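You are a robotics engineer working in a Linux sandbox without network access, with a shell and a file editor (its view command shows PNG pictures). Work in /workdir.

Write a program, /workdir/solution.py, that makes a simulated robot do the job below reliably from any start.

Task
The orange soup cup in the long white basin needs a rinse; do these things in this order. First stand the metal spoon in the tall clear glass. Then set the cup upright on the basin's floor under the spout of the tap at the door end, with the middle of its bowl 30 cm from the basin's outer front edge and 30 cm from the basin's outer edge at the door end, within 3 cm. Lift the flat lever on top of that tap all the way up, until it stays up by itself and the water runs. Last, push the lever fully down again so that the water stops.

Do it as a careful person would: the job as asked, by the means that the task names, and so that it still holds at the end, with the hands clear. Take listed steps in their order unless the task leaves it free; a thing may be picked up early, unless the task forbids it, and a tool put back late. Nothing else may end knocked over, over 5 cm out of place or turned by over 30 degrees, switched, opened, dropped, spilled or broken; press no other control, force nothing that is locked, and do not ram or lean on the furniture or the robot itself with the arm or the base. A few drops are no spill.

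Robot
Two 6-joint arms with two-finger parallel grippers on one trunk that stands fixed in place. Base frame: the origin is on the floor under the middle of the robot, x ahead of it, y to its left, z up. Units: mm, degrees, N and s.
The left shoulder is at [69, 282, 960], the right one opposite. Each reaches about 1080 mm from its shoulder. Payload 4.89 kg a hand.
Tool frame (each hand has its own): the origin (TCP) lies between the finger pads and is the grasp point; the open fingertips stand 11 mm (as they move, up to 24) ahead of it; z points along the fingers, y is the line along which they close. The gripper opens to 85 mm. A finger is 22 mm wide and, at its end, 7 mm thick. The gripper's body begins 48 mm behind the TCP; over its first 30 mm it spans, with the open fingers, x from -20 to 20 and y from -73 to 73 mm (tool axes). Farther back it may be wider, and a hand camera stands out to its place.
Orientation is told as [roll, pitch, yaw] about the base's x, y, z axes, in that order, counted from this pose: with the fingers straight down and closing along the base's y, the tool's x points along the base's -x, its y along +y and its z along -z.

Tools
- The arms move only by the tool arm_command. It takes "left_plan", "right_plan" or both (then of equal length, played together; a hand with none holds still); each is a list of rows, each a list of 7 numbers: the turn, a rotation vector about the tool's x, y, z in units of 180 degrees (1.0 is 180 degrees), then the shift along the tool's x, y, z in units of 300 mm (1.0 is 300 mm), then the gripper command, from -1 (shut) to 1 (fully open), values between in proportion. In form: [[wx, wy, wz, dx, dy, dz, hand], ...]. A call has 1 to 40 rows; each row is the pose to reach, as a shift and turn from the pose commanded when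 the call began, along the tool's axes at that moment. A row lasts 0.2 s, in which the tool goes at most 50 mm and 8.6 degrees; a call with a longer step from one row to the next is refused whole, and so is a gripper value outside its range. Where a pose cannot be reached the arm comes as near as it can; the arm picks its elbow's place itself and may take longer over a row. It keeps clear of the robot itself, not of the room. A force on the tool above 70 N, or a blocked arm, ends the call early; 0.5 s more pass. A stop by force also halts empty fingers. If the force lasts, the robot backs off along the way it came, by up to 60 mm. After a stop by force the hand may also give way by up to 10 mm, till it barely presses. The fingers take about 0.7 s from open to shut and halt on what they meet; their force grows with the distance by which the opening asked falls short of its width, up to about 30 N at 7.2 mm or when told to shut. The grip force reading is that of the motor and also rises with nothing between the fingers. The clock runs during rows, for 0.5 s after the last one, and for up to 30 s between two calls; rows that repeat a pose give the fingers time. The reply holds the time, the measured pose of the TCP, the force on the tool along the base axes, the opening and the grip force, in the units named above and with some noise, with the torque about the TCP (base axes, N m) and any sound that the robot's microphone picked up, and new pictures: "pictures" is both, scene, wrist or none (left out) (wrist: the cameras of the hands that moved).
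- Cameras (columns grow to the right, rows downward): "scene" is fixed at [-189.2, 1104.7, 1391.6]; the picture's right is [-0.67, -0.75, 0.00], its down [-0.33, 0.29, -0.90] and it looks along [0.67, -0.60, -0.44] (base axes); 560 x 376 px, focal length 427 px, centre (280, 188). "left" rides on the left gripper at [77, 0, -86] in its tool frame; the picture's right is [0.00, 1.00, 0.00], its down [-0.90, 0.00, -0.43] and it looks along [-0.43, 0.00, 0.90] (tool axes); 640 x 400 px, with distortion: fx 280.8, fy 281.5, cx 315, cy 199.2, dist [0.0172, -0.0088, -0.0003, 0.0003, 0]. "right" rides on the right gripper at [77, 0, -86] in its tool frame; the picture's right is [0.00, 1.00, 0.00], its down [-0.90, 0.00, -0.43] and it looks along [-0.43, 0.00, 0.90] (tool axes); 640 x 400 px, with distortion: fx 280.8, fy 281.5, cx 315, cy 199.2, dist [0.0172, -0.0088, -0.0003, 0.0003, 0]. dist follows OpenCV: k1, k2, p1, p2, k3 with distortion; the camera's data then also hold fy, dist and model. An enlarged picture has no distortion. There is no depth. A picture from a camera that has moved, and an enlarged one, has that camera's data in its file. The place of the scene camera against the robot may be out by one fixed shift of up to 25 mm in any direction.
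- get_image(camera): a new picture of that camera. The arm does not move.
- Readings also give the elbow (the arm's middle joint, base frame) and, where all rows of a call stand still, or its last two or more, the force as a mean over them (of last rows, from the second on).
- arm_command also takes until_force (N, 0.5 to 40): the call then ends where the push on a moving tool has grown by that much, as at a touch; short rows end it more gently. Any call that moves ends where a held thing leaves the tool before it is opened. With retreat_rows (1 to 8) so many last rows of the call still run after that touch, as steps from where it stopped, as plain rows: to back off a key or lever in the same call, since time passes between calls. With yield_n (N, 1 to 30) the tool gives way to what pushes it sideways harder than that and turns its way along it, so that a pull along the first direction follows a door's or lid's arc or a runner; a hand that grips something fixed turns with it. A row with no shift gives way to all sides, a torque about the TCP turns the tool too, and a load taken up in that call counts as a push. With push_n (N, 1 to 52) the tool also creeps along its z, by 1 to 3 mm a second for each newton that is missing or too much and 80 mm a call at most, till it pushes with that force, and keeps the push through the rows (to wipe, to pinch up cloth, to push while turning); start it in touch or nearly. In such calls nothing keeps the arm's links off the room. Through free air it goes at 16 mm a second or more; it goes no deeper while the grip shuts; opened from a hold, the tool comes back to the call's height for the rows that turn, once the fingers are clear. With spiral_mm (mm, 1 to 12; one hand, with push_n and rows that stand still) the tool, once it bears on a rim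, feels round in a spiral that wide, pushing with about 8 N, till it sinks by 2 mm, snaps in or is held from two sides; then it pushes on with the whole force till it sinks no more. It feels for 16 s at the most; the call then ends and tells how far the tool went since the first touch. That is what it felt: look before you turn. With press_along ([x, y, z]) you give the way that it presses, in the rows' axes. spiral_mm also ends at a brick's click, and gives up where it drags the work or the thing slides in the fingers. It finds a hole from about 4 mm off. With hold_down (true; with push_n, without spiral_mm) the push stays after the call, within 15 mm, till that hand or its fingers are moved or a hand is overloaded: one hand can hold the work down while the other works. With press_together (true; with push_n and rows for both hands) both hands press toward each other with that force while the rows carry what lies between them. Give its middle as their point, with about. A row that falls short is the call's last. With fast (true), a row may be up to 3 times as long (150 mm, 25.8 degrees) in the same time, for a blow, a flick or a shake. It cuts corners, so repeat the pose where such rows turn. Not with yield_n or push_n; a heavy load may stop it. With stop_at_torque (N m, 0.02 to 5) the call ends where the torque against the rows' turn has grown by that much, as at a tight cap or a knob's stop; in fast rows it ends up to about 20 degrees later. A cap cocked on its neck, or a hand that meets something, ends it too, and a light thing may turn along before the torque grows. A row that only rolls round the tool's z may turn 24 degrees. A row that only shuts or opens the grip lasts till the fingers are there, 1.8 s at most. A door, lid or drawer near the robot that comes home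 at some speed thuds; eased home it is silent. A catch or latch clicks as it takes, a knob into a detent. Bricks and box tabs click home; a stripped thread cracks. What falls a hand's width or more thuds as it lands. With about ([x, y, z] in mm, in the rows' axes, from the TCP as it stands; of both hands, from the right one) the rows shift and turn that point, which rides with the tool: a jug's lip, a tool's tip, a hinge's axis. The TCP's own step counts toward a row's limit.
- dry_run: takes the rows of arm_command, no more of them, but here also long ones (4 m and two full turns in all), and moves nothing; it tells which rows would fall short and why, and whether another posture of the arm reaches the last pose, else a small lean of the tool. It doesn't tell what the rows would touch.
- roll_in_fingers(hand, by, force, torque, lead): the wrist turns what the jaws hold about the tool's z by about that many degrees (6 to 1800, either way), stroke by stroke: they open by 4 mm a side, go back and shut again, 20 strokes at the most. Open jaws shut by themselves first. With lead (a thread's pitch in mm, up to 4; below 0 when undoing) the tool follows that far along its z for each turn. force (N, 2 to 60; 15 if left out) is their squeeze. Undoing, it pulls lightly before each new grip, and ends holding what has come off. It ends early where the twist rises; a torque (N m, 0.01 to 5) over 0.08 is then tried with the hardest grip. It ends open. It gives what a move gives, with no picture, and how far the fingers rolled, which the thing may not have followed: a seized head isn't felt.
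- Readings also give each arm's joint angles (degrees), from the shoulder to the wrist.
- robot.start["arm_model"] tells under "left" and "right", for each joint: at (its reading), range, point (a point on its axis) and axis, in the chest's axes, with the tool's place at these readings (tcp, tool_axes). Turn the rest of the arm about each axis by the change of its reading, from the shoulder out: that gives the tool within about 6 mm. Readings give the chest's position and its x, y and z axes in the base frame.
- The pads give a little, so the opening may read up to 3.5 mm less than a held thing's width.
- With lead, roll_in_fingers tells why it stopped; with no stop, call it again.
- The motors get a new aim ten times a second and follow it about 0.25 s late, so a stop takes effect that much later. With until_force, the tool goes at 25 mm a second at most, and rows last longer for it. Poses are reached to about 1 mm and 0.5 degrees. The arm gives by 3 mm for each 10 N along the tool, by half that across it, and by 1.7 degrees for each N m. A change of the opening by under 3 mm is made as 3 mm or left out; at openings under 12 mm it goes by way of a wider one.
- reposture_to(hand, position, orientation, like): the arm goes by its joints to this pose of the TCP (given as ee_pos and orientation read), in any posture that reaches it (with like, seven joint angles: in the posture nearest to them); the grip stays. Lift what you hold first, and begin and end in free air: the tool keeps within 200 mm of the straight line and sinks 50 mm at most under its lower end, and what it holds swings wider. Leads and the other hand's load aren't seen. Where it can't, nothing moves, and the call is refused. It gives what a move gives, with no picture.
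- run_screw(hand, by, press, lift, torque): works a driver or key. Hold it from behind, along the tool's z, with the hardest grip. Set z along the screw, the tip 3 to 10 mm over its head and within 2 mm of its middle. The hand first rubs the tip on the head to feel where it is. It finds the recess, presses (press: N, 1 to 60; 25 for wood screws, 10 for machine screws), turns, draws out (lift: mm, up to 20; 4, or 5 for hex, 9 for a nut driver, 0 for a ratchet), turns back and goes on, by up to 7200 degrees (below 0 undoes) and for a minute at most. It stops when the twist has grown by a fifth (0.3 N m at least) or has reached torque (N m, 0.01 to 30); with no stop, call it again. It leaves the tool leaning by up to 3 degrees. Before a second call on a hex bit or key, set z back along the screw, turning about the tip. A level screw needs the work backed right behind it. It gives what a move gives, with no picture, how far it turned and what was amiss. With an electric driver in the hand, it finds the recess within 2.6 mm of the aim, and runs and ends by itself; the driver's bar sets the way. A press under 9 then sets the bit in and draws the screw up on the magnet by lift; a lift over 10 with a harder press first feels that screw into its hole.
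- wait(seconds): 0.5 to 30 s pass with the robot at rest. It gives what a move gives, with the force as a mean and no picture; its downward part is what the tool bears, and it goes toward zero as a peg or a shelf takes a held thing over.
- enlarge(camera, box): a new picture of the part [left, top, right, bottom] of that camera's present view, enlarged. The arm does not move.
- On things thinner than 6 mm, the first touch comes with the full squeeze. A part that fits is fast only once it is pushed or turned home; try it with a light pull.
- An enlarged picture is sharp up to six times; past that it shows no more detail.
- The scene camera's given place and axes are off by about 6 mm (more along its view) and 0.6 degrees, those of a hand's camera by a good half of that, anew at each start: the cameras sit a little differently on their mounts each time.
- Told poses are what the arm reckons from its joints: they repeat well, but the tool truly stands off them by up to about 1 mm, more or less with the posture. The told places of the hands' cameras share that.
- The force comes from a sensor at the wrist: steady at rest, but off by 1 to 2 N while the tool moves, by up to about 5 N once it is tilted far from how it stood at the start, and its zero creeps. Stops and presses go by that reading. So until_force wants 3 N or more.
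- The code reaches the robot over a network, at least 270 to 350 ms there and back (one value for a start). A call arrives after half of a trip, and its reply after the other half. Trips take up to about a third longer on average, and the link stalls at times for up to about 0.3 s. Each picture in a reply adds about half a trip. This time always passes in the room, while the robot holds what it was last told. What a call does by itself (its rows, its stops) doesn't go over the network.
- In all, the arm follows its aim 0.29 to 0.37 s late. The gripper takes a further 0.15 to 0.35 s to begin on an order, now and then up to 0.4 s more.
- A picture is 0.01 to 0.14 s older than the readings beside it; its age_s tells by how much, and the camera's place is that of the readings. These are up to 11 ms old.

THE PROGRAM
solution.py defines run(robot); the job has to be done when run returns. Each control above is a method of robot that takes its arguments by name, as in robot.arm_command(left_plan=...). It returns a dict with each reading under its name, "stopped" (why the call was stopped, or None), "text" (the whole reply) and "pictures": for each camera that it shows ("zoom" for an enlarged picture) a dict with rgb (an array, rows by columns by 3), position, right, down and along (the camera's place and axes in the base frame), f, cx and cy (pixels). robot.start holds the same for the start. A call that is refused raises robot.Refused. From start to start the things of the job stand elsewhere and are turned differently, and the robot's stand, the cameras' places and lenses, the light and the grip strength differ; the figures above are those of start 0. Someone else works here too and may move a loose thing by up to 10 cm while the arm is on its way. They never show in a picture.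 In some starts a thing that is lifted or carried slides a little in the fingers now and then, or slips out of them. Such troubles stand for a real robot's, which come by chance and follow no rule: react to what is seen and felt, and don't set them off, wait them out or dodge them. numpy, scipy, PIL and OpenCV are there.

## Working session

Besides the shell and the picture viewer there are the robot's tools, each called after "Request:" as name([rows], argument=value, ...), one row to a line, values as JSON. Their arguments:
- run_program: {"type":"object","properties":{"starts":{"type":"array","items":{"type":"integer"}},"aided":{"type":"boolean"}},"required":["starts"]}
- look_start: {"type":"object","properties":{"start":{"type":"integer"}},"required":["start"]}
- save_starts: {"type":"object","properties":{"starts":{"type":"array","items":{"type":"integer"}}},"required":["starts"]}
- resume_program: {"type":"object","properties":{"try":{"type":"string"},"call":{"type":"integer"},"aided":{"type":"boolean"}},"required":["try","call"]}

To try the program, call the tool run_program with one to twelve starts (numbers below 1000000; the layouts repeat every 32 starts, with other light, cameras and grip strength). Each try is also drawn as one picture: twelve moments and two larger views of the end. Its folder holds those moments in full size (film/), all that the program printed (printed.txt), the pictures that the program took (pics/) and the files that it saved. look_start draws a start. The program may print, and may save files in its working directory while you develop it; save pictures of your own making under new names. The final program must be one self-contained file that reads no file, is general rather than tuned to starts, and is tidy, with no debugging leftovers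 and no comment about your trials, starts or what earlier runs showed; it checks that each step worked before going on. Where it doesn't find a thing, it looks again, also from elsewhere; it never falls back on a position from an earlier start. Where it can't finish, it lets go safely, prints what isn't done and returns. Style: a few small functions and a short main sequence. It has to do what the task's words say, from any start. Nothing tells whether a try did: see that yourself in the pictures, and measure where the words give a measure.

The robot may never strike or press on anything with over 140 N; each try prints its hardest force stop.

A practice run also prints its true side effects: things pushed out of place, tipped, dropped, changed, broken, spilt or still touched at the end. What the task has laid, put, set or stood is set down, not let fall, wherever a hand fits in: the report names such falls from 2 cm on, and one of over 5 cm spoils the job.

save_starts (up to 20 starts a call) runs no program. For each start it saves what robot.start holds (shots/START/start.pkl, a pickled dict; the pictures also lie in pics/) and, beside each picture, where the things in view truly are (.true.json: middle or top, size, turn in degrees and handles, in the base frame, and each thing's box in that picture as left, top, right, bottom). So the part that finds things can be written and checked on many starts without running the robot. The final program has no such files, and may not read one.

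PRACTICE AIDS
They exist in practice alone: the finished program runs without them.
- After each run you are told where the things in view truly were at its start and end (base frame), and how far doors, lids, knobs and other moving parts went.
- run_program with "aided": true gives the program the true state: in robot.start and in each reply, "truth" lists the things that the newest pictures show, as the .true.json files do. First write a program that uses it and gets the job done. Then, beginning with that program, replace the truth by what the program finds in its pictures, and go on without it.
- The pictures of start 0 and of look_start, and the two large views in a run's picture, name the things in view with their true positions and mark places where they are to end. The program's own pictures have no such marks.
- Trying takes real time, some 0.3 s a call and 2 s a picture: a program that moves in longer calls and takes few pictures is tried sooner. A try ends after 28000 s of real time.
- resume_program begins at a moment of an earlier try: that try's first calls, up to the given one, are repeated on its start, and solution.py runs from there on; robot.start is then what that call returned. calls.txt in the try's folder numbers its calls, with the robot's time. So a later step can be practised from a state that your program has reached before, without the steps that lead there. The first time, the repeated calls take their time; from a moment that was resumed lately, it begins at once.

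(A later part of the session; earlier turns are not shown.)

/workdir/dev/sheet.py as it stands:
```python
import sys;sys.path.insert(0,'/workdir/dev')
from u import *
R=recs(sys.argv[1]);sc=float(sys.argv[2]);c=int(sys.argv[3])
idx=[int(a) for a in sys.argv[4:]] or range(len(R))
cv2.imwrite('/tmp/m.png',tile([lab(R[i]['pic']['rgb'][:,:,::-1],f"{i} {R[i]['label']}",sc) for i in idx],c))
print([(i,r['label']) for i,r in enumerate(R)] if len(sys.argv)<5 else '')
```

Request:
run_program(starts=[75,40,35,79,43,49], aided=true)

```text
start 75: the program ran to its end; ended at 178 s after 86 calls; force stops 0; side effects: none; picture: runs/009_start75/film.png
truly, at the start (base frame, mm): spoon middle [488.0, 1.0, 755.0], turned 71.0 degrees; tall glass middle [636.0, 50.0, 873.0], turned 150.0 degrees; soup cup middle [489.0, 9.0, 736.0], turned -108.0 degrees; trough basin top [410.0, 450.0, 697.0], turned 180.0 degrees; right basin tap lever middle [622.0, 128.0, 976.0], turned to -0.0 degrees (shut 0.0, open 28.0); wet wipes pack middle [623.0, 365.0, 1263.0], turned -90.0 degrees; mild shampoo pump middle [638.0, 364.0, 1019.0], slid to -0.0 (shut 0.0, open 14.0); toothbrush cup middle [622.0, -88.0, 1287.0], turned -172.0 degrees; cream tin middle [622.0, 45.0, 1237.0], turned 180.0 degrees; cream tin lid middle [622.0, 45.0, 1249.0], turned 180.0 degrees; hand soap pump middle [637.0, 497.0, 974.0], slid to -0.0 (shut 0.0, open 14.0); right basin tap temperature knob middle [640.0, 135.0, 951.0], turned to -22.0 degrees (shut -50.0, open 50.0); door handle middle [524.0, -359.0, 1061.0], turned to -0.0 degrees (shut 0.0, open 35.0); mild shampoo bottle middle [642.0, 362.0, 885.0], turned -88.0 degrees; hand soap bottle middle [642.0, 495.0, 862.0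], turned -85.0 degrees
truly, at the end (base frame, mm): spoon middle [638.0, 54.0, 873.0], turned 45.0 degrees; tall glass middle [636.0, 50.0, 873.0], turned 150.0 degrees; soup cup middle [477.0, 116.0, 734.0], turned -101.0 degrees; trough basin top [410.0, 450.0, 697.0], turned 180.0 degrees; right basin tap lever middle [622.0, 128.0, 976.0], turned to -0.0 degrees (shut 0.0, open 28.0); right basin tap temperature knob middle [640.0, 135.0, 951.0], turned to -22.0 degrees (shut -50.0, open 50.0); cream tin middle [622.0, 45.0, 1237.0], turned 180.0 degrees; cream tin lid middle [622.0, 45.0, 1249.0], turned 180.0 degrees; door handle middle [524.0, -359.0, 1061.0], turned to -0.0 degrees (shut 0.0, open 35.0); mild shampoo pump middle [638.0, 364.0, 1019.0], slid to -0.0 (shut 0.0, open 14.0); toothbrush cup middle [622.0, -88.0, 1287.0], turned -172.0 degrees; mild shampoo bottle middle [642.0, 362.0, 885.0], turned -88.0 degrees; wet wipes pack middle [623.0, 365.0, 1263.0], turned -90.0 degrees; bathroom door middle [543.0, -619.0, 1007.0], turned to 85.6 degrees (shut 0.0, open 88.0); hand soap pump middle [637.0, 497.0, 974.0], slid to -0.0 (shut 0.0, open 14.0)
truly, parts that move: right basin tap lever turns from 0 (shut) to 28 (open) degrees: -0 at the start, -0 to -0 on the way, -0 at the end; mild shampoo pump slides from 0 (shut) to 14 (open) mm: -0 at the start, -0 to -0 on the way, -0 at the end; hand soap pump slides from 0 (shut) to 14 (open) mm: -0 at the start, -0 to -0 on the way, -0 at the end; right basin tap temperature knob turns from -50 (shut) to 50 (open) degrees: -22 at the start, -22 to -22 on the way, -22 at the end; door handle turns from 0 (shut) to 35 (open) degrees: -0 at the start, -0 to -0 on the way, -0 at the end; bathroom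 door turns from 0 (shut) to 88 (open) degrees: 85.6 at the start, 85.6 to 85.6 on the way, 85.6 at the end; vanity upper right drawer slides from 0 (shut) to 370 (open) mm: 0 at the start, 0 to 0 on the way, 0 at the end

start 40: the program ran to its end; ended at 254 s after 119 calls; force stops 0; side effects: none; picture: runs/009_start40/film.png
truly, at the start (base frame, mm): spoon middle [488.0, 1.0, 755.0], turned 71.0 degrees; tall glass middle [635.0, 69.0, 873.0], turned 179.0 degrees; soup cup middle [489.0, 9.0, 736.0], turned -108.0 degrees; trough basin top [410.0, 450.0, 697.0], turned -180.0 degrees; right basin tap lever middle [622.0, 128.0, 976.0], turned to -0.0 degrees (shut 0.0, open 28.0); wet wipes pack middle [623.0, 365.0, 1263.0], turned -90.0 degrees; toothbrush cup middle [622.0, -88.0, 1287.0], turned -172.0 degrees; toothbrush middle [634.0, -86.0, 1331.0], turned 50.0 degrees; mild shampoo pump middle [638.0, 364.0, 1019.0], slid to -0.0 (shut 0.0, open 14.0); toothbrush middle [644.0, -75.0, 1330.0], turned 9.0 degrees; door handle middle [524.0, -359.0, 1061.0], turned to -0.0 degrees (shut 0.0, open 35.0); cream tin middle [622.0, 45.0, 1237.0], turned 180.0 degrees; cream tin lid middle [622.0, 45.0, 1249.0], turned 180.0 degrees; hand soap pump middle [637.0, 497.0, 974.0], slid to -0.0 (shut 0.0, open 14.0); right basin tap temperature knob middle [640.0, 135.0, 951.0], turned to -22.0 degrees (shut -50.0, open 50.0); mild shampoo bottle middle [642.0, 362.0, 885.0], turned -88.0 degrees
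truly, at the end (base frame, mm): spoon middle [626.0, 59.0, 872.0], turned 50.0 degrees; tall glass middle [635.0, 69.0, 873.0], turned 179.0 degrees; soup cup middle [480.0, 122.0, 734.0], turned -90.0 degrees; trough basin top [410.0, 450.0, 697.0], turned -180.0 degrees; right basin tap lever middle [623.0, 127.0, 978.0], turned to 3.5 degrees (shut 0.0, open 28.0); right basin tap temperature knob middle [640.0, 135.0, 951.0], turned to -23.8 degrees (shut -50.0, open 50.0); cream tin middle [622.0, 45.0, 1237.0], turned 180.0 degrees; cream tin lid middle [622.0, 45.0, 1249.0], turned 180.0 degrees; door handle middle [524.0, -359.0, 1061.0], turned to -0.0 degrees (shut 0.0, open 35.0); mild shampoo pump middle [638.0, 364.0, 1019.0], slid to -0.0 (shut 0.0, open 14.0); toothbrush cup middle [622.0, -88.0, 1287.0], turned -172.0 degrees; toothbrush middle [634.0, -86.0, 1331.0], turned 50.0 degrees; mild shampoo bottle middle [642.0, 362.0, 885.0], turned -88.0 degrees; toothbrush middle [644.0, -75.0, 1330.0], turned 9.0 degrees; wet wipes pack middle [623.0, 365.0, 1263.0], turned -90.0 degrees; bathroom door middle [544.0, -619.0, 1007.0], turned to 85.6 degrees (shut 0.0, open 88.0)
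truly, parts that move: right basin tap lever turns from 0 (shut) to 28 (open) degrees: -0 at the start, -0 to 28 on the way, 3.5 at the end; mild shampoo pump slides from 0 (shut) to 14 (open) mm: -0 at the start, -0 to -0 on the way, -0 at the end; door handle turns from 0 (shut) to 35 (open) degrees: -0 at the start, -0 to -0 on the way, -0 at the end; hand soap pump slides from 0 (shut) to 14 (open) mm: -0 at the start, -0 to -0 on the way, -0 at the end; right basin tap temperature knob turns from -50 (shut) to 50 (open) degrees: -22 at the start, -24.3 to -21.9 on the way, -23.8 at the end; bathroom door turns from 0 (shut) to 88 (open) degrees: 85.6 at the start, 85.6 to 85.6 on the way, 85.6 at the end; vanity upper right drawer slides from 0 (shut) to 370 (open) mm: 0 at the start, 0 to 0 on the way, 0 at the end

start 35: the program ran to its end; ended at 181 s after 86 calls; force stops 0; side effects: none; picture: runs/009_start35/film.png
truly, at the start (base frame, mm): spoon middle [538.0, -49.0, 755.0], turned 71.0 degrees; tall glass middle [712.0, -181.0, 873.0], turned 71.0 degrees; soup cup middle [539.0, -41.0, 736.0], turned -108.0 degrees; trough basin top [460.0, 400.0, 697.0], turned 180.0 degrees; right basin tap lever middle [672.0, 78.0, 976.0], turned to -0.0 degrees (shut 0.0, open 28.0); toothbrush cup middle [672.0, -138.0, 1287.0], turned -172.0 degrees; toothbrush middle [684.0, -137.0, 1331.0], turned 50.0 degrees; toothbrush middle [694.0, -126.0, 1330.0], turned 9.0 degrees; wet wipes pack middle [673.0, 315.0, 1263.0], turned -90.0 degrees; cream tin lid middle [672.0, -5.0, 1249.0], turned 180.0 degrees; cream tin middle [672.0, -5.0, 1237.0], turned 180.0 degrees; door handle middle [573.0, -409.0, 1061.0], turned to -0.0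 degrees (shut 0.0, open 35.0); mild shampoo pump middle [688.0, 314.0, 1019.0], slid to -0.0 (shut 0.0, open 14.0); right basin tap temperature knob middle [690.0, 85.0, 951.0], turned to -22.0 degrees (shut -50.0, open 50.0)
truly, at the end (base frame, mm): spoon middle [716.0, -180.0, 873.0], turned -8.0 degrees; tall glass middle [712.0, -181.0, 873.0], turned 71.0 degrees; soup cup middle [525.0, 63.0, 734.0], turned -104.0 degrees; trough basin top [460.0, 400.0, 697.0], turned 180.0 degrees; right basin tap lever middle [672.0, 77.0, 976.0], turned to 0.0 degrees (shut 0.0, open 28.0); right basin tap temperature knob middle [690.0, 85.0, 951.0], turned to -22.8 degrees (shut -50.0, open 50.0); cream tin middle [672.0, -5.0, 1237.0], turned 180.0 degrees; cream tin lid middle [672.0, -5.0, 1249.0], turned 180.0 degrees; door handle middle [573.0, -409.0, 1061.0], turned to -0.0 degrees (shut 0.0, open 35.0); mild shampoo pump middle [688.0, 314.0, 1019.0], slid to -0.0 (shut 0.0, open 14.0); toothbrush cup middle [672.0, -138.0, 1287.0], turned -172.0 degrees; toothbrush middle [684.0, -137.0, 1331.0], turned 50.0 degrees; toothbrush middle [694.0, -126.0, 1330.0], turned 9.0 degrees; mild shampoo bottle middle [692.0, 312.0, 885.0], turned -88.0 degrees; wet wipes pack middle [673.0, 315.0, 1263.0], turned -90.0 degrees; hand soap pump middle [687.0, 447.0, 974.0], slid to -0.0 (shut 0.0, open 14.0)
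truly, parts that move: right basin tap lever turns from 0 (shut) to 28 (open) degrees: -0 at the start, -0 to -0 on the way, 0 at the end; door handle turns from 0 (shut) to 35 (open) degrees: -0 at the start, -0 to -0 on the way, -0 at the end; mild shampoo pump slides from 0 (shut) to 14 (open) mm: -0 at the start, -0 to -0 on the way, -0 at the end; right basin tap temperature knob turns from -50 (shut) to 50 (open) degrees: -22 at the start, -22.8 to -22 on the way, -22.8 at the end; hand soap pump slides from 0 (shut) to 14 (open) mm: -0 at the start, -0 to -0 on the way, -0 at the end

start 79: the program ran to its end; ended at 175 s after 86 calls; force stops 0; side effects: none; picture: runs/009_start79/film.png
truly, at the start (base frame, mm): spoon middle [488.0, -49.0, 755.0], turned 71.0 degrees; tall glass middle [650.0, -123.0, 873.0], turned 60.0 degrees; soup cup middle [489.0, -41.0, 736.0], turned -108.0 degrees; trough basin top [410.0, 400.0, 697.0], turned -180.0 degrees; right basin tap lever middle [622.0, 78.0, 976.0], turned to -0.0 degrees (shut 0.0, open 28.0); wet wipes pack middle [623.0, 315.0, 1263.0], turned -90.0 degrees; toothbrush cup middle [622.0, -138.0, 1287.0], turned -172.0 degrees; cream tin middle [622.0, -5.0, 1237.0], turned 180.0 degrees; cream tin lid middle [622.0, -5.0, 1249.0], turned 180.0 degrees; toothbrush middle [634.0, -136.0, 1331.0], turned 50.0 degrees; toothbrush middle [644.0, -125.0, 1330.0], turned 9.0 degrees; mild shampoo pump middle [638.0, 314.0, 1019.0], slid to -0.0 (shut 0.0, open 14.0); door handle middle [524.0, -409.0, 1061.0], turned to -0.0 degrees (shut 0.0, open 35.0); right basin tap temperature knob middle [640.0, 85.0, 951.0], turned to -22.0 degrees (shut -50.0, open 50.0); hand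 soap pump middle [637.0, 447.0, 974.0], slid to -0.0 (shut 0.0, open 14.0)
truly, at the end (base frame, mm): spoon middle [636.0, -121.0, 871.0], turned 0.0 degrees; tall glass middle [650.0, -123.0, 873.0], turned 60.0 degrees; soup cup middle [480.0, 66.0, 735.0], turned -101.0 degrees; trough basin top [410.0, 400.0, 697.0], turned -180.0 degrees; right basin tap lever middle [622.0, 78.0, 976.0], turned to -0.0 degrees (shut 0.0, open 28.0); right basin tap temperature knob middle [640.0, 85.0, 951.0], turned to -22.8 degrees (shut -50.0, open 50.0); cream tin middle [622.0, -5.0, 1237.0], turned 180.0 degrees; cream tin lid middle [622.0, -5.0, 1249.0], turned 180.0 degrees; door handle middle [524.0, -409.0, 1061.0], turned to -0.0 degrees (shut 0.0, open 35.0); toothbrush cup middle [622.0, -138.0, 1287.0], turned -172.0 degrees; toothbrush middle [634.0, -136.0, 1331.0], turned 50.0 degrees; mild shampoo pump middle [638.0, 314.0, 1019.0], slid to -0.0 (shut 0.0, open 14.0); toothbrush middle [644.0, -125.0, 1330.0], turned 9.0 degrees; mild shampoo bottle middle [642.0, 312.0, 885.0], turned -88.0 degrees; wet wipes pack middle [623.0, 315.0, 1263.0], turned -90.0 degrees; hand soap pump middle [637.0, 447.0, 974.0], slid to -0.0 (shut 0.0, open 14.0)
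truly, parts that move: right basin tap lever turns from 0 (shut) to 28 (open) degrees: -0 at the start, -0 to -0 on the way, -0 at the end; mild shampoo pump slides from 0 (shut) to 14 (open) mm: -0 at the start, -0 to -0 on the way, -0 at the end; door handle turns from 0 (shut) to 35 (open) degrees: -0 at the start, -0 to -0 on the way, -0 at the end; right basin tap temperature knob turns from -50 (shut) to 50 (open) degrees: -22 at the start, -22.8 to -22 on the way, -22.8 at the end; hand soap pump slides from 0 (shut) to 14 (open) mm: -0 at the start, -0 to -0 on the way, -0 at the end

start 43: the program ran to its end; ended at 175 s after 84 calls; force stops 0; side effects: none; picture: runs/009_start43/film.png
truly, at the start (base frame, mm): spoon middle [488.0, 1.0, 755.0], turned 71.0 degrees; tall glass middle [636.0, 50.0, 873.0], turned 150.0 degrees; soup cup middle [489.0, 9.0, 736.0], turned -108.0 degrees; trough basin top [410.0, 450.0, 697.0], turned -180.0 degrees; right basin tap lever middle [622.0, 128.0, 976.0], turned to -0.0 degrees (shut 0.0, open 28.0); wet wipes pack middle [623.0, 365.0, 1263.0], turned -90.0 degrees; toothbrush cup middle [622.0, -88.0, 1287.0], turned -172.0 degrees; toothbrush middle [634.0, -86.0, 1331.0], turned 50.0 degrees; toothbrush middle [644.0, -75.0, 1330.0], turned 9.0 degrees; door handle middle [524.0, -359.0, 1061.0], turned to -0.0 degrees (shut 0.0, open 35.0); cream tin middle [622.0, 45.0, 1237.0], turned 180.0 degrees; cream tin lid middle [622.0, 45.0, 1249.0], turned 180.0 degrees; mild shampoo pump middle [638.0, 364.0, 1019.0], slid to -0.0 (shut 0.0, open 14.0); hand soap pump middle [637.0, 497.0, 974.0], slid to -0.0 (shut 0.0, open 14.0); right basin tap temperature knob middle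 [640.0, 135.0, 951.0], turned to -22.0 degrees (shut -50.0, open 50.0); mild shampoo bottle middle [642.0, 362.0, 885.0], turned -88.0 degrees
truly, at the end (base frame, mm): spoon middle [636.0, 55.0, 873.0], turned 36.0 degrees; tall glass middle [636.0, 50.0, 873.0], turned 150.0 degrees; soup cup middle [476.0, 115.0, 734.0], turned -103.0 degrees; trough basin top [410.0, 450.0, 697.0], turned -180.0 degrees; right basin tap lever middle [622.0, 128.0, 976.0], turned to -0.0 degrees (shut 0.0, open 28.0); right basin tap temperature knob middle [640.0, 135.0, 951.0], turned to -22.6 degrees (shut -50.0, open 50.0); cream tin middle [622.0, 45.0, 1237.0], turned 180.0 degrees; cream tin lid middle [622.0, 45.0, 1249.0], turned 180.0 degrees; door handle middle [524.0, -359.0, 1061.0], turned to -0.0 degrees (shut 0.0, open 35.0); mild shampoo pump middle [638.0, 364.0, 1019.0], slid to -0.0 (shut 0.0, open 14.0); toothbrush cup middle [622.0, -88.0, 1287.0], turned -172.0 degrees; toothbrush middle [634.0, -86.0, 1331.0], turned 50.0 degrees; toothbrush middle [644.0, -75.0, 1330.0], turned 9.0 degrees; mild shampoo bottle middle [642.0, 362.0, 885.0], turned -88.0 degrees; wet wipes pack middle [623.0, 365.0, 1263.0], turned -90.0 degrees; bathroom door middle [544.0, -619.0, 1007.0], turned to 85.6 degrees (shut 0.0, open 88.0)
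truly, parts that move: right basin tap lever turns from 0 (shut) to 28 (open) degrees: -0 at the start, -0 to -0 on the way, -0 at the end; door handle turns from 0 (shut) to 35 (open) degrees: -0 at the start, -0 to -0 on the way, -0 at the end; mild shampoo pump slides from 0 (shut) to 14 (open) mm: -0 at the start, -0 to -0 on the way, -0 at the end; hand soap pump slides from 0 (shut) to 14 (open) mm: -0 at the start, -0 to -0 on the way, -0 at the end; right basin tap temperature knob turns from -50 (shut) to 50 (open) degrees: -22 at the start, -22.6 to -22 on the way, -22.6 at the end; bathroom door turns from 0 (shut) to 88 (open) degrees: 85.6 at the start, 85.6 to 85.6 on the way, 85.6 at the end

start 49: the program ran to its end; ended at 182 s after 86 calls; force stops 0; side effects: none; picture: runs/009_start49/film.png
truly, at the start (base frame, mm): spoon middle [538.0, -49.0, 755.0], turned 71.0 degrees; tall glass middle [678.0, -185.0, 873.0], turned -87.0 degrees; soup cup middle [539.0, -41.0, 736.0], turned -108.0 degrees; trough basin top [460.0, 400.0, 697.0], turned -180.0 degrees; right basin tap lever middle [672.0, 78.0, 976.0], turned to -0.0 degrees (shut 0.0, open 28.0); wet wipes pack middle [673.0, 315.0, 1263.0], turned -90.0 degrees; mild shampoo pump middle [688.0, 314.0, 1019.0], slid to -0.0 (shut 0.0, open 14.0); cream tin middle [672.0, -5.0, 1237.0], turned 180.0 degrees; cream tin lid middle [672.0, -5.0, 1249.0], turned 180.0 degrees; toothbrush cup middle [672.0, -138.0, 1287.0], turned -172.0 degrees; toothbrush middle [684.0, -136.0, 1331.0], turned 50.0 degrees; right basin tap temperature knob middle [690.0, 85.0, 951.0], turned to -22.0 degrees (shut -50.0, open 50.0); hand soap pump middle [687.0, 447.0,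 974.0], slid to -0.0 (shut 0.0, open 14.0); mild shampoo bottle middle [692.0, 312.0, 885.0], turned -88.0 degrees; door handle middle [574.0, -409.0, 1061.0], turned to -0.0 degrees (shut 0.0, open 35.0)
truly, at the end (base frame, mm): spoon middle [685.0, -182.0, 873.0], turned -3.0 degrees; tall glass middle [678.0, -185.0, 873.0], turned -87.0 degrees; soup cup middle [524.0, 70.0, 734.0], turned -102.0 degrees; trough basin top [460.0, 400.0, 697.0], turned -180.0 degrees; right basin tap lever middle [672.0, 78.0, 976.0], turned to -0.0 degrees (shut 0.0, open 28.0); right basin tap temperature knob middle [690.0, 85.0, 951.0], turned to -22.0 degrees (shut -50.0, open 50.0); cream tin middle [672.0, -5.0, 1237.0], turned 180.0 degrees; cream tin lid middle [672.0, -5.0, 1249.0], turned 180.0 degrees; door handle middle [574.0, -409.0, 1061.0], turned to -0.0 degrees (shut 0.0, open 35.0); mild shampoo pump middle [688.0, 314.0, 1019.0], slid to -0.0 (shut 0.0, open 14.0); toothbrush cup middle [672.0, -138.0, 1287.0], turned -172.0 degrees; toothbrush middle [684.0, -136.0, 1331.0], turned 50.0 degrees; mild shampoo bottle middle [692.0, 312.0, 885.0], turned -88.0 degrees; wet wipes pack middle [673.0, 315.0, 1263.0], turned -90.0 degrees; hand soap pump middle [687.0, 447.0, 974.0], slid to -0.0 (shut 0.0, open 14.0)
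truly, parts that move: right basin tap lever turns from 0 (shut) to 28 (open) degrees: -0 at the start, -0 to -0 on the way, -0 at the end; mild shampoo pump slides from 0 (shut) to 14 (open) mm: -0 at the start, -0 to -0 on the way, -0 at the end; right basin tap temperature knob turns from -50 (shut) to 50 (open) degrees: -22 at the start, -22 to -22 on the way, -22 at the end; hand soap pump slides from 0 (shut) to 14 (open) mm: -0 at the start, -0 to -0 on the way, -0 at the end; door handle turns from 0 (shut) to 35 (open) degrees: -0 at the start, -0 to -0 on the way, -0 at the end; vanity upper right drawer slides from 0 (shut) to 370 (open) mm: 0 at the start, 0 to 0 on the way, 0 at the end
```

```bash
cd /workdir && cut -c1-220 runs/009_start40/log.txt | tail -125 | head -130; python dev/sheet.py 009_start75 0.5 4 $(seq 15 26)
```

```text
  . arm 18.8 [471.9, 24.3, 1025.0] [0.3, -48.2, -10.8] F [-2.3, -0.1, 1.0] gap 40.3 elb 95.0 -68.0  
  # pic 4 
  . arm 22.4 [450.8, 49.4, 1000.6] [0.1, 0.0, 0.1] F [0.2, -0.1, 0.2] gap 40.3 elb 104.8 -68.0  
  # pic 5 
  . arm 24.6 [381.4, 110.1, 998.9] [-0.2, -3.1, 0.1] F [0.2, 0.2, 0.1] gap 40.3 elb 13.9 -68.0  
  # pic 6 
  . arm 27.1 [380.6, -71.3, 999.4] [0.2, -3.0, -0.4] F [0.1, 0.5, 0.4] gap 40.3 elb 124.1 -68.0  
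  # pic 7 
  . arm 31.1 [470.9, 29.9, 999.9] [0.0, -0.3, -90.2] F [0.0, 0.0, 0.4] gap 40.3 elb 127.9 -68.0  
  # pic 8 
  . arm 34.5 [426.3, -48.1, 896.5] [-0.2, 9.3, -107.8] F [0.4, 0.1, 0.2] gap 30.4 elb 180.9 -68.0  
  # pic 9 
  . arm 36.5 [511.8, -76.4, 896.5] [-0.3, 9.2, -108.2] F [0.4, -0.1, -0.3] gap 30.4 elb 233.1 -68.0  
  # pic 10 
  . arm 38.4 [468.7, -61.0, 846.3] [0.2, 8.8, -107.6] F [0.2, -0.1, 0.7] gap 30.4 elb 223.2 -68.0  
  # pic 11 
  . arm 41.2 [468.1, -59.1, 846.8] [0.1, 9.9, -108.7] F [0.5, -0.3, -0.2] gap 30.4 elb 223.0 -68.0  
  . arm 43.8 [470.4, -52.9, 807.8] [0.1, 9.9, -108.7] F [0.4, -0.2, 0.5] gap 30.4 elb 238.0 -68.0  
  . arm 45.6 [470.4, -53.0, 808.0] [0.1, 9.9, -108.6] F [0.0, -0.6, 0.4] gap 6.8 elb 238.0 -68.0  
  . arm 47.5 [470.3, -53.1, 897.6] [-0.1, 9.4, -108.7] F [0.4, -0.4, -0.8] gap 6.8 elb 204.1 -68.0  
  . arm 50.7 [457.7, 0.5, 978.6] [31.8, -14.6, -56.2] F [-0.6, -0.3, -0.2] gap 6.8 elb 120.9 -68.0  
  . arm 53.8 [445.6, 53.4, 1059.5] [0.0, -64.9, 4.6] F [-1.8, 0.3, 0.3] gap 6.8 elb 106.9 -68.0  
  # pic 12 
  . arm 56.3 [478.8, 27.3, 1121.8] [-0.6, -75.2, 15.7] F [-2.0, -0.1, 0.7] gap 6.8 elb 136.0 -68.0  
  . arm 60.7 [576.7, 36.5, 1053.9] [0.3, -70.2, 29.2] F [-1.1, -0.1, 1.1] gap 6.8 elb 200.0 -68.0  
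  . arm 64.8 [631.7, 65.9, 968.9] [-0.2, -43.2, 50.0] F [0.3, -0.6, -0.1] gap 6.8 elb 232.0 -68.0  
  # pic 13 
  . arm 67.4 [631.7, 65.9, 969.2] [-0.2, -43.2, 50.0] F [0.5, -0.5, 0.5] gap 12.2 elb 232.0 -68.0  
  . arm 69.0 [626.7, 60.4, 1004.8] [-0.3, -43.2, 50.1] F [0.4, -0.6, -0.3] gap 12.2 elb 219.0 -68.0  
  . arm 71.5 [471.0, -121.8, 1024.8] [0.3, -48.0, 17.9] F [-1.1, 0.2, 0.4] gap 39.9 elb 158.9 -68.0  
  # pic 14 
  . arm 74.4 [471.6, 24.6, 1025.3] [-0.3, -47.9, -10.1] F [-1.1, 0.0, 0.7] gap 39.9 elb 94.0 -68.0  
  # pic 15 
  . arm 78.0 [451.0, 49.4, 1000.0] [-0.1, 0.1, -0.3] F [0.2, 0.1, 0.4] gap 39.9 elb 105.1 -68.0  
  # pic 16 
   ## moved soup cup [489.0, 9.0, 736.0] -> [442.0, 35.0, 736.0] -108.0 1
  . arm 82.4 [431.0, 5.0, 826.8] [-0.1, -35.0, 75.0] F [0.9, -0.7, 0.5] gap 39.9 elb 217.0 -68.0  
  # pic 17 
place_cup: the cup is not where it was
  . arm 86.9 [450.4, 48.5, 1000.4] [0.3, 0.0, -0.1] F [0.5, 0.0, 0.0] gap 39.9 elb 104.9 -68.0  
  # pic 18 
  . arm 91.7 [392.0, 13.1, 828.0] [0.0, -35.0, 89.6] F [1.6, -0.5, -0.6] gap 39.9 elb 213.0 -68.0  
  # pic 19 
  . arm 93.8 [390.3, 33.3, 799.1] [0.1, -34.9, 90.0] F [0.9, -1.1, -0.2] gap 39.9 elb 220.1 -68.0  
  . arm 96.4 [391.1, 53.9, 770.4] [0.1, -34.9, 90.0] F [1.0, -0.7, 0.0] gap 39.9 elb 230.0 -68.0  
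   ## moved soup cup [442.0, 35.0, 736.0] -> [443.0, 41.0, 736.0] -103.0 1
  . arm 98.1 [391.0, 53.9, 770.4] [0.4, -34.9, 89.8] F [0.5, -0.5, -0.2] gap 8.4 elb 230.0 -68.0  
   ## moved soup cup [443.0, 41.0, 736.0] -> [440.0, 38.0, 740.0] -105.0 7
  . arm 99.7 [391.9, 52.7, 782.9] [-0.5, -35.0, 89.9] F [0.9, -1.4, -2.1] gap 10.3 elb 224.0 -68.0  
   ## moved soup cup [440.0, 38.0, 740.0] -> [478.0, 120.0, 745.0] -101.0 3
  . arm 104.1 [425.3, 131.2, 782.1] [-0.1, -35.1, 90.1] F [0.8, -0.7, -3.4] gap 8.0 elb 228.9 -68.0  
   ## moved soup cup [478.0, 120.0, 745.0] -> [478.0, 123.0, 736.0] -100.0 6
  . arm 105.9 [424.9, 131.5, 774.4] [0.0, -35.1, 90.1] F [1.3, -0.9, -3.1] gap 8.0 elb 232.8 -68.0 stopped in row 5 (left hand): the force on the tool changed by as much as was asked; the c 
   ## moved soup cup [478.0, 123.0, 736.0] -> [478.0, 128.0, 734.0] -98.0 2
  . arm 107.4 [425.0, 131.4, 774.5] [0.0, -35.1, 90.1] F [1.3, -0.4, -0.6] gap 30.0 elb 232.8 -68.0  
  . arm 109.2 [425.6, 90.6, 831.8] [0.0, -35.0, 90.1] F [1.2, -1.1, -0.3] gap 30.0 elb 210.0 -68.0  
  . arm 113.4 [450.7, 48.7, 1000.5] [0.0, 0.0, -0.4] F [0.1, 0.4, -0.3] gap 39.9 elb 105.1 -68.0  
  # pic 20 
  . arm 118.2 [422.5, 107.1, 826.9] [0.0, -35.0, 90.0] F [1.2, -0.4, 0.1] gap 39.9 elb 206.9 -68.0  
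  # pic 21 
  . arm 120.2 [422.4, 126.3, 799.6] [0.0, -35.0, 89.9] F [1.4, -0.9, 0.0] gap 39.9 elb 218.1 -68.0  
  . arm 122.7 [422.5, 147.2, 770.4] [0.0, -35.0, 89.9] F [1.4, -0.9, 0.4] gap 39.9 elb 232.9 -68.0  
   ## moved soup cup [478.0, 128.0, 734.0] -> [477.0, 133.0, 734.0] -93.0 1
  . arm 124.5 [422.3, 147.1, 770.5] [0.3, -34.9, 89.7] F [0.1, -1.2, 0.2] gap 7.2 elb 232.9 -68.0  
   ## moved soup cup [477.0, 133.0, 734.0] -> [479.0, 136.0, 738.0] -91.0 1
  . arm 126.0 [423.0, 146.5, 781.7] [0.0, -35.1, 89.8] F [1.8, -0.2, -3.8] gap 5.3 elb 226.1 -68.0  
   ## moved soup cup [479.0, 136.0, 738.0] -> [481.0, 120.0, 740.0] -91.0 1
  . arm 127.8 [425.2, 130.1, 782.6] [-0.1, -35.2, 89.9] F [1.1, -0.4, -3.2] gap 5.3 elb 228.9 -68.0  
   ## moved soup cup [481.0, 120.0, 740.0] -> [481.0, 120.0, 735.0] -91.0 1
  . arm 129.4 [425.0, 130.6, 778.2] [-0.1, -35.2, 89.9] F [1.1, -0.5, -2.8] gap 5.3 elb 231.1 -68.0 stopped in row 4 (left hand): the force on the tool changed by as much as was asked; the c 
  . arm 131.1 [425.0, 130.6, 778.3] [-0.1, -35.2, 89.9] F [1.0, -0.5, -0.3] gap 30.0 elb 231.1 -68.0  
  . arm 132.9 [424.5, 90.3, 835.5] [-0.1, -35.2, 89.9] F [1.4, -0.8, -0.9] gap 30.0 elb 208.1 -68.0  
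  . arm 137.1 [451.1, 49.4, 1000.0] [-0.2, 0.0, -0.1] F [-0.2, 0.0, -0.1] gap 39.9 elb 105.0 -68.0  
  # pic 22 
  . arm 140.4 [486.8, 164.1, 1020.6] [0.2, -40.0, -22.3] F [-1.0, 0.9, 0.2] gap 85.1 elb -12.1 -68.0  
  # pic 23 
  . arm 145.2 [506.8, 34.1, 1019.6] [0.0, -40.1, 51.9] F [0.0, -0.3, -0.1] gap 85.1 elb 158.1 -68.0  
  # pic 24 
  . arm 149.1 [497.8, 61.1, 983.2] [-8.6, -59.4, 38.1] F [-1.0, 0.1, 0.6] gap 0.0 elb 162.0 -68.0  
open_tap: the arm fell short of its pose
  . arm 152.6 [486.7, 164.1, 1020.6] [-0.5, -40.1, -21.9] F [-1.2, 0.4, 0.7] gap 84.7 elb -13.2 -68.0  
  # pic 25 
  . arm 157.4 [506.8, 34.8, 1018.4] [0.4, -40.2, 51.8] F [0.5, -0.5, -0.2] gap 84.7 elb 159.1 -68.0  
  # pic 26 
  . arm 162.3 [491.5, 86.5, 958.0] [-0.2, -78.1, 15.0] F [-1.8, 0.0, 1.0] gap 0.0 elb 244.1 -68.0  
  . arm 164.1 [548.2, 102.1, 957.8] [-0.2, -78.1, 15.1] F [-1.6, 0.0, 1.3] gap 0.0 elb 271.2 -68.0  
  . arm 170.7 [562.3, 104.5, 1008.7] [1.5, -76.9, 13.3] F [-16.3, -4.1, -10.8] gap 0.0 elb 239.1 -68.0  
  . arm 172.4 [511.9, 93.5, 1031.6] [-1.5, -78.9, 16.8] F [-1.7, 0.6, 1.1] gap 0.0 elb 208.1 -68.0  
  . arm 175.8 [485.9, 163.9, 1020.3] [-0.4, -40.4, -22.1] F [-1.1, 0.9, 0.5] gap 85.1 elb -12.9 -68.0  
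  # pic 27 
  . arm 180.5 [507.1, 34.2, 1018.8] [0.6, -40.1, 51.4] F [0.4, -0.6, -0.4] gap 85.1 elb 158.9 -68.0  
  # pic 28 
  . arm 184.5 [481.0, 89.2, 1040.2] [-0.3, -20.2, 21.9] F [0.2, -0.2, 0.2] gap 85.1 elb 70.0 -68.0  
  # pic 29 
  . arm 188.0 [486.3, 164.4, 1020.3] [0.5, -40.0, -22.3] F [-0.9, 0.5, 0.9] gap 85.1 elb -12.1 -68.0  
  # pic 30 
  . arm 192.7 [506.8, 34.2, 1019.6] [0.2, -39.9, 51.9] F [0.4, -0.7, 0.0] gap 85.1 elb 157.9 -68.0  
  # pic 31 
  . arm 196.4 [540.1, 88.0, 1076.2] [-0.2, -49.8, 28.0] F [-0.5, -0.4, 0.5] gap 0.0 elb 113.9 -68.0  
  . arm 198.2 [586.0, 113.1, 1050.0] [-0.2, -49.8, 28.1] F [-0.1, -0.7, 0.2] gap 0.0 elb 144.0 -68.0  
  . arm 204.5 [567.6, 104.4, 1011.1] [0.0, -51.1, 28.3] F [0.7, -0.6, 2.8] gap 0.0 elb 158.0 -68.0 stopped in row 27 (left hand): the force on the tool changed by as much as was asked; the  
  . arm 207.4 [567.6, 103.2, 1010.4] [-0.6, -50.9, 28.8] F [5.9, 4.6, 33.8] gap 0.0 elb 157.9 -68.0  
  . arm 209.2 [517.9, 76.2, 1012.1] [0.7, -48.4, 27.2] F [-0.4, -0.3, 0.1] gap 0.0 elb 132.8 -68.0  
shut_tap: the arm fell short of its pose
  . arm 212.4 [486.7, 164.2, 1020.8] [0.1, -40.0, -22.5] F [-1.4, 0.2, 0.5] gap 0.0 elb -12.0 -68.0  
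  # pic 32 
  . arm 217.1 [506.7, 34.3, 1019.9] [-0.2, -39.8, 52.3] F [0.7, -0.2, 0.0] gap 0.0 elb 157.9 -68.0  
  # pic 33 
  . arm 220.2 [557.3, 38.2, 1076.2] [0.4, -49.6, 46.8] F [0.3, -0.6, -0.5] gap 0.0 elb 167.9 -68.0  
  . arm 222.2 [592.9, 75.5, 1050.0] [-0.4, -50.3, 47.0] F [-0.1, -0.9, 0.0] gap 0.0 elb 180.0 -68.0  
  . arm 228.7 [578.6, 60.1, 996.5] [0.0, -50.0, 46.6] F [0.4, -0.8, 0.5] gap 0.0 elb 194.9 -68.0  
  . arm 230.5 [537.8, 16.5, 1001.2] [0.1, -50.0, 47.1] F [0.3, -0.7, -0.2] gap 0.0 elb 185.0 -68.0  
  . arm 233.1 [480.8, 88.5, 1040.1] [0.4, -19.8, 21.6] F [0.1, -0.4, 0.2] gap 85.1 elb 72.1 -68.0  
  # pic 34 
  . arm 236.6 [486.4, 164.8, 1020.8] [0.1, -40.4, -22.2] F [-1.1, 0.1, 1.0] gap 85.1 elb -12.8 -68.0  
  # pic 35 
  . arm 241.3 [506.8, 34.8, 1019.4] [0.2, -40.0, 51.9] F [0.8, -0.5, 0.2] gap 85.1 elb 158.9 -68.0  
  # pic 36 
  . arm 244.9 [524.3, 61.3, 1018.3] [-0.2, -49.7, 33.8] F [0.1, -0.4, 0.1] gap 0.0 elb 144.0 -68.0  
  . arm 246.7 [573.2, 93.4, 1017.5] [0.3, -50.2, 33.0] F [-0.3, -0.4, 0.5] gap 0.0 elb 163.0 -68.0  
  . arm 249.8 [572.9, 93.1, 1011.6] [-0.8, -50.4, 34.1] F [0.7, -0.3, 2.8] gap 0.0 elb 166.1 -68.0 stopped in row 11 (left hand): the force on the tool changed by as much as was asked; the  
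  . arm 252.5 [572.3, 93.0, 1010.4] [-0.7, -51.3, 34.2] F [3.1, 2.8, 33.0] gap 0.0 elb 168.2 -68.0  
  . arm 254.3 [524.8, 62.6, 1011.3] [1.3, -48.4, 32.1] F [0.2, -0.2, 0.5] gap 0.0 elb 146.0 -68.0  
shut_tap: the arm fell short of its pose
Not done: push the lever down
```

```bash
cd /workdir && for s in 75 35 79 43 49; do grep -v '^  [.#]' runs/009_start$s/log.txt | cut -c1-200; echo; done
```

```text
   ## moved soup cup [489.0, 9.0, 736.0] -> [489.0, 15.0, 737.0] -102.0 1
   ## moved soup cup [489.0, 15.0, 737.0] -> [488.0, 15.0, 750.0] -102.0 1
   ## moved soup cup [488.0, 15.0, 750.0] -> [478.0, 115.0, 750.0] -102.0 1
   ## moved soup cup [478.0, 115.0, 750.0] -> [477.0, 116.0, 735.0] -102.0 1
open_tap: the arm fell short of its pose
open_tap: the arm fell short of its pose
open_tap: the arm fell short of its pose
open_tap: the arm fell short of its pose
Not done: lift the lever, push the lever down

   ## moved soup cup [539.0, -41.0, 736.0] -> [537.0, -37.0, 737.0] -104.0 1
   ## moved soup cup [537.0, -37.0, 737.0] -> [539.0, -36.0, 748.0] -104.0 2
   ## moved soup cup [539.0, -36.0, 748.0] -> [525.0, 63.0, 750.0] -104.0 2
   ## moved soup cup [525.0, 63.0, 750.0] -> [525.0, 63.0, 735.0] -104.0 2
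open_tap: the arm fell short of its pose
open_tap: the arm fell short of its pose
open_tap: the arm fell short of its pose
open_tap: the arm fell short of its pose
Not done: lift the lever, push the lever down

   ## moved soup cup [489.0, -41.0, 736.0] -> [491.0, -35.0, 737.0] -102.0 1
   ## moved soup cup [491.0, -35.0, 737.0] -> [491.0, -35.0, 749.0] -102.0 1
   ## moved soup cup [491.0, -35.0, 749.0] -> [480.0, 66.0, 749.0] -102.0 1
   ## moved soup cup [480.0, 66.0, 749.0] -> [479.0, 66.0, 735.0] -102.0 1
open_tap: the arm fell short of its pose
open_tap: the arm fell short of its pose
open_tap: the arm fell short of its pose
open_tap: the arm fell short of its pose
Not done: lift the lever, push the lever down

   ## moved soup cup [489.0, 9.0, 736.0] -> [489.0, 14.0, 737.0] -103.0 1
   ## moved soup cup [489.0, 14.0, 737.0] -> [489.0, 14.0, 748.0] -104.0 1
   ## moved soup cup [489.0, 14.0, 748.0] -> [475.0, 115.0, 750.0] -103.0 1
   ## moved soup cup [475.0, 115.0, 750.0] -> [476.0, 115.0, 735.0] -103.0 1
open_tap: the arm fell short of its pose
open_tap: there is no free way for the hand
open_tap: there is no free way for the hand
open_tap: the arm fell short of its pose
Not done: lift the lever, push the lever down

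   ## moved soup cup [539.0, -41.0, 736.0] -> [539.0, -35.0, 736.0] -102.0 1
   ## moved soup cup [539.0, -35.0, 736.0] -> [539.0, -34.0, 748.0] -102.0 1
   ## moved soup cup [539.0, -34.0, 748.0] -> [525.0, 70.0, 749.0] -102.0 1
   ## moved soup cup [525.0, 70.0, 749.0] -> [524.0, 70.0, 734.0] -102.0 1
open_tap: the arm fell short of its pose
open_tap: the arm fell short of its pose
open_tap: the arm fell short of its pose
open_tap: the arm fell short of its pose
Not done: lift the lever, push the lever down
```

```bash
cd /workdir && for s in 75 35 49; do cut -c1-200 runs/009_start$s/log.txt | tail -42 | head -22; echo; done; python dev/sheet.py 009_start75 1 2 19 20 21 22
```

```text
  . arm 95.0 [425.2, 129.1, 782.8] [-0.1, -35.3, 89.7] F [-0.9, -1.1, -3.0] gap 8.4 elb 229.2 -67.2  
   ## moved soup cup [478.0, 115.0, 750.0] -> [477.0, 116.0, 735.0] -102.0 1
  . arm 97.3 [425.1, 129.9, 768.0] [0.0, -35.3, 89.7] F [-1.0, -0.3, -2.5] gap 8.4 elb 238.0 -67.2 stopped in row 7 (left hand): the force on the tool changed by as much as was asked; the c 
  . arm 98.8 [425.1, 129.9, 768.1] [-0.1, -35.3, 89.7] F [-0.8, -0.5, 0.1] gap 29.6 elb 236.8 -67.2  
  . arm 100.5 [424.8, 89.3, 825.1] [-0.1, -35.2, 89.7] F [-1.1, -0.5, -0.5] gap 29.6 elb 213.1 -67.2  
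  . arm 104.7 [450.3, 47.3, 1000.1] [0.0, 0.0, -0.4] F [-0.8, 0.1, -0.6] gap 40.7 elb 105.0 -67.2  
  # pic 18 
  . arm 107.9 [485.9, 163.1, 1020.7] [0.3, -40.1, -22.7] F [0.9, -0.6, -0.1] gap 84.8 elb -12.0 -67.2  
  # pic 19 
  . arm 112.5 [505.4, 31.5, 1019.3] [-0.4, -39.9, 51.5] F [-0.5, -0.9, -0.3] gap 84.8 elb 157.2 -67.2  
  # pic 20 
  . arm 116.6 [500.3, 58.8, 984.3] [-7.8, -58.7, 38.3] F [0.2, -1.7, 0.0] gap 0.0 elb 161.0 -67.2  
open_tap: the arm fell short of its pose
  . arm 120.1 [486.0, 162.7, 1020.1] [-0.4, -40.2, -22.3] F [0.9, -0.8, 0.3] gap 85.3 elb -11.9 -67.2  
  # pic 21 
  . arm 124.8 [504.9, 32.4, 1019.2] [0.2, -40.4, 51.5] F [-0.4, -1.0, 0.0] gap 85.3 elb 158.0 -67.2  
  # pic 22 
  . arm 128.5 [502.2, 53.1, 986.7] [-7.1, -57.5, 40.9] F [0.2, -1.3, 0.3] gap 0.0 elb 160.1 -67.2  
open_tap: the arm fell short of its pose
  . arm 132.2 [486.2, 162.6, 1020.1] [0.0, -40.0, -22.6] F [1.0, -0.5, 0.0] gap 84.8 elb -12.1 -67.2  
  # pic 23 
  . arm 136.8 [504.6, 32.6, 1019.9] [0.2, -40.2, 51.3] F [-0.5, -1.0, -0.3] gap 84.8 elb 157.0 -67.2  

  . arm 95.0 [473.9, 77.2, 783.0] [-0.4, -34.9, 89.8] F [0.0, -0.9, -3.9] gap 8.4 elb 257.8 -66.9  
   ## moved soup cup [525.0, 63.0, 750.0] -> [525.0, 63.0, 735.0] -104.0 2
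  . arm 97.3 [473.6, 76.9, 768.3] [-0.4, -34.9, 89.8] F [-0.1, -0.3, -3.5] gap 8.4 elb 264.1 -66.9 stopped in row 7 (left hand): the force on the tool changed by as much as was asked; the c 
  . arm 98.9 [473.6, 77.0, 768.4] [-0.3, -34.9, 89.8] F [0.0, -0.7, -1.0] gap 30.1 elb 264.1 -66.9  
  . arm 100.7 [473.5, 36.9, 826.3] [-0.4, -34.9, 89.8] F [-0.2, -0.5, -0.6] gap 30.1 elb 246.0 -66.9  
  . arm 105.0 [500.1, -4.4, 999.1] [-0.2, -0.1, -0.1] F [-0.6, 0.3, 0.1] gap 40.0 elb 162.9 -66.9  
  # pic 18 
  . arm 108.3 [535.7, 110.4, 1020.8] [0.2, -39.8, -22.5] F [-0.7, -0.6, 0.1] gap 85.2 elb 66.0 -66.9  
  # pic 19 
  . arm 113.1 [554.9, -20.1, 1019.8] [0.1, -39.8, 51.5] F [0.3, -1.0, 0.0] gap 85.2 elb 202.0 -66.9  
  # pic 20 
  . arm 116.8 [556.3, -1.2, 987.0] [-6.2, -57.5, 42.0] F [0.2, -1.6, -0.1] gap 0.0 elb 198.1 -66.9  
open_tap: the arm fell short of its pose
  . arm 120.6 [534.7, 110.5, 1020.1] [-0.1, -40.1, -22.2] F [-0.1, -0.2, -0.3] gap 85.2 elb 65.9 -66.9  
  # pic 21 
  . arm 125.5 [554.9, -20.4, 1019.7] [0.2, -40.1, 51.6] F [-0.5, -0.5, -0.2] gap 85.2 elb 203.0 -66.9  
  # pic 22 
  . arm 129.1 [556.3, -0.8, 986.4] [-6.6, -57.7, 42.5] F [1.0, -0.6, 0.0] gap 0.0 elb 197.9 -66.9  
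open_tap: the arm fell short of its pose
  . arm 133.0 [535.6, 110.5, 1020.6] [-0.2, -40.1, -22.3] F [0.2, -0.5, 0.8] gap 85.2 elb 67.1 -66.9  
  # pic 23 
  . arm 137.8 [555.0, -20.2, 1018.7] [0.2, -40.3, 51.7] F [-0.3, -0.3, -0.2] gap 85.2 elb 203.9 -66.9  

  . arm 96.1 [474.3, 98.3, 782.9] [-0.2, -35.2, 75.3] F [0.8, 0.0, -3.0] gap 7.6 elb 244.0 -67.0  
   ## moved soup cup [525.0, 70.0, 749.0] -> [524.0, 70.0, 734.0] -102.0 1
  . arm 98.5 [473.7, 98.4, 768.0] [-0.2, -35.1, 75.3] F [0.0, -0.8, -2.6] gap 7.6 elb 252.0 -67.0 stopped in row 7 (left hand): the force on the tool changed by as much as was asked; the c 
  . arm 100.2 [473.7, 98.5, 768.1] [-0.2, -35.2, 75.3] F [0.2, -0.5, -0.2] gap 30.0 elb 252.0 -67.0  
  . arm 102.0 [463.6, 59.5, 825.3] [-0.2, -35.2, 75.3] F [0.7, -0.3, -0.2] gap 30.0 elb 222.9 -67.0  
  . arm 105.9 [498.3, 3.4, 1000.6] [-0.1, 0.1, 0.2] F [0.0, 0.4, -0.6] gap 40.0 elb 158.0 -67.0  
  # pic 18 
  . arm 109.3 [533.5, 118.1, 1019.9] [-0.2, -40.2, -21.6] F [-0.6, 1.1, 0.4] gap 84.8 elb 61.0 -67.0  
  # pic 19 
  . arm 114.2 [553.6, -11.4, 1019.4] [0.3, -40.3, 52.2] F [0.6, -0.7, 0.5] gap 84.8 elb 201.0 -67.0  
  # pic 20 
  . arm 117.7 [553.6, 3.4, 985.4] [-6.7, -57.8, 42.6] F [-0.1, 0.2, -0.6] gap 0.0 elb 197.0 -67.0  
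open_tap: the arm fell short of its pose
  . arm 121.5 [532.6, 118.0, 1020.0] [0.0, -40.3, -21.6] F [-0.6, 1.3, -0.1] gap 85.1 elb 61.1 -67.0  
  # pic 21 
  . arm 126.3 [554.6, -11.6, 1019.4] [0.4, -40.0, 52.1] F [0.7, 0.1, 0.2] gap 85.1 elb 200.8 -67.0  
  # pic 22 
  . arm 130.2 [552.5, 5.1, 986.9] [-7.4, -57.7, 42.1] F [0.0, 0.4, 1.1] gap 0.0 elb 195.1 -67.0  
open_tap: the arm fell short of its pose
  . arm 134.1 [533.7, 118.3, 1020.1] [-0.1, -40.0, -22.1] F [-0.3, 1.0, -0.1] gap 85.1 elb 60.8 -67.0  
  # pic 23 
  . arm 138.9 [553.8, -11.4, 1020.0] [0.0, -40.0, 52.5] F [0.6, 0.4, 0.5] gap 85.1 elb 200.2 -67.0  
```

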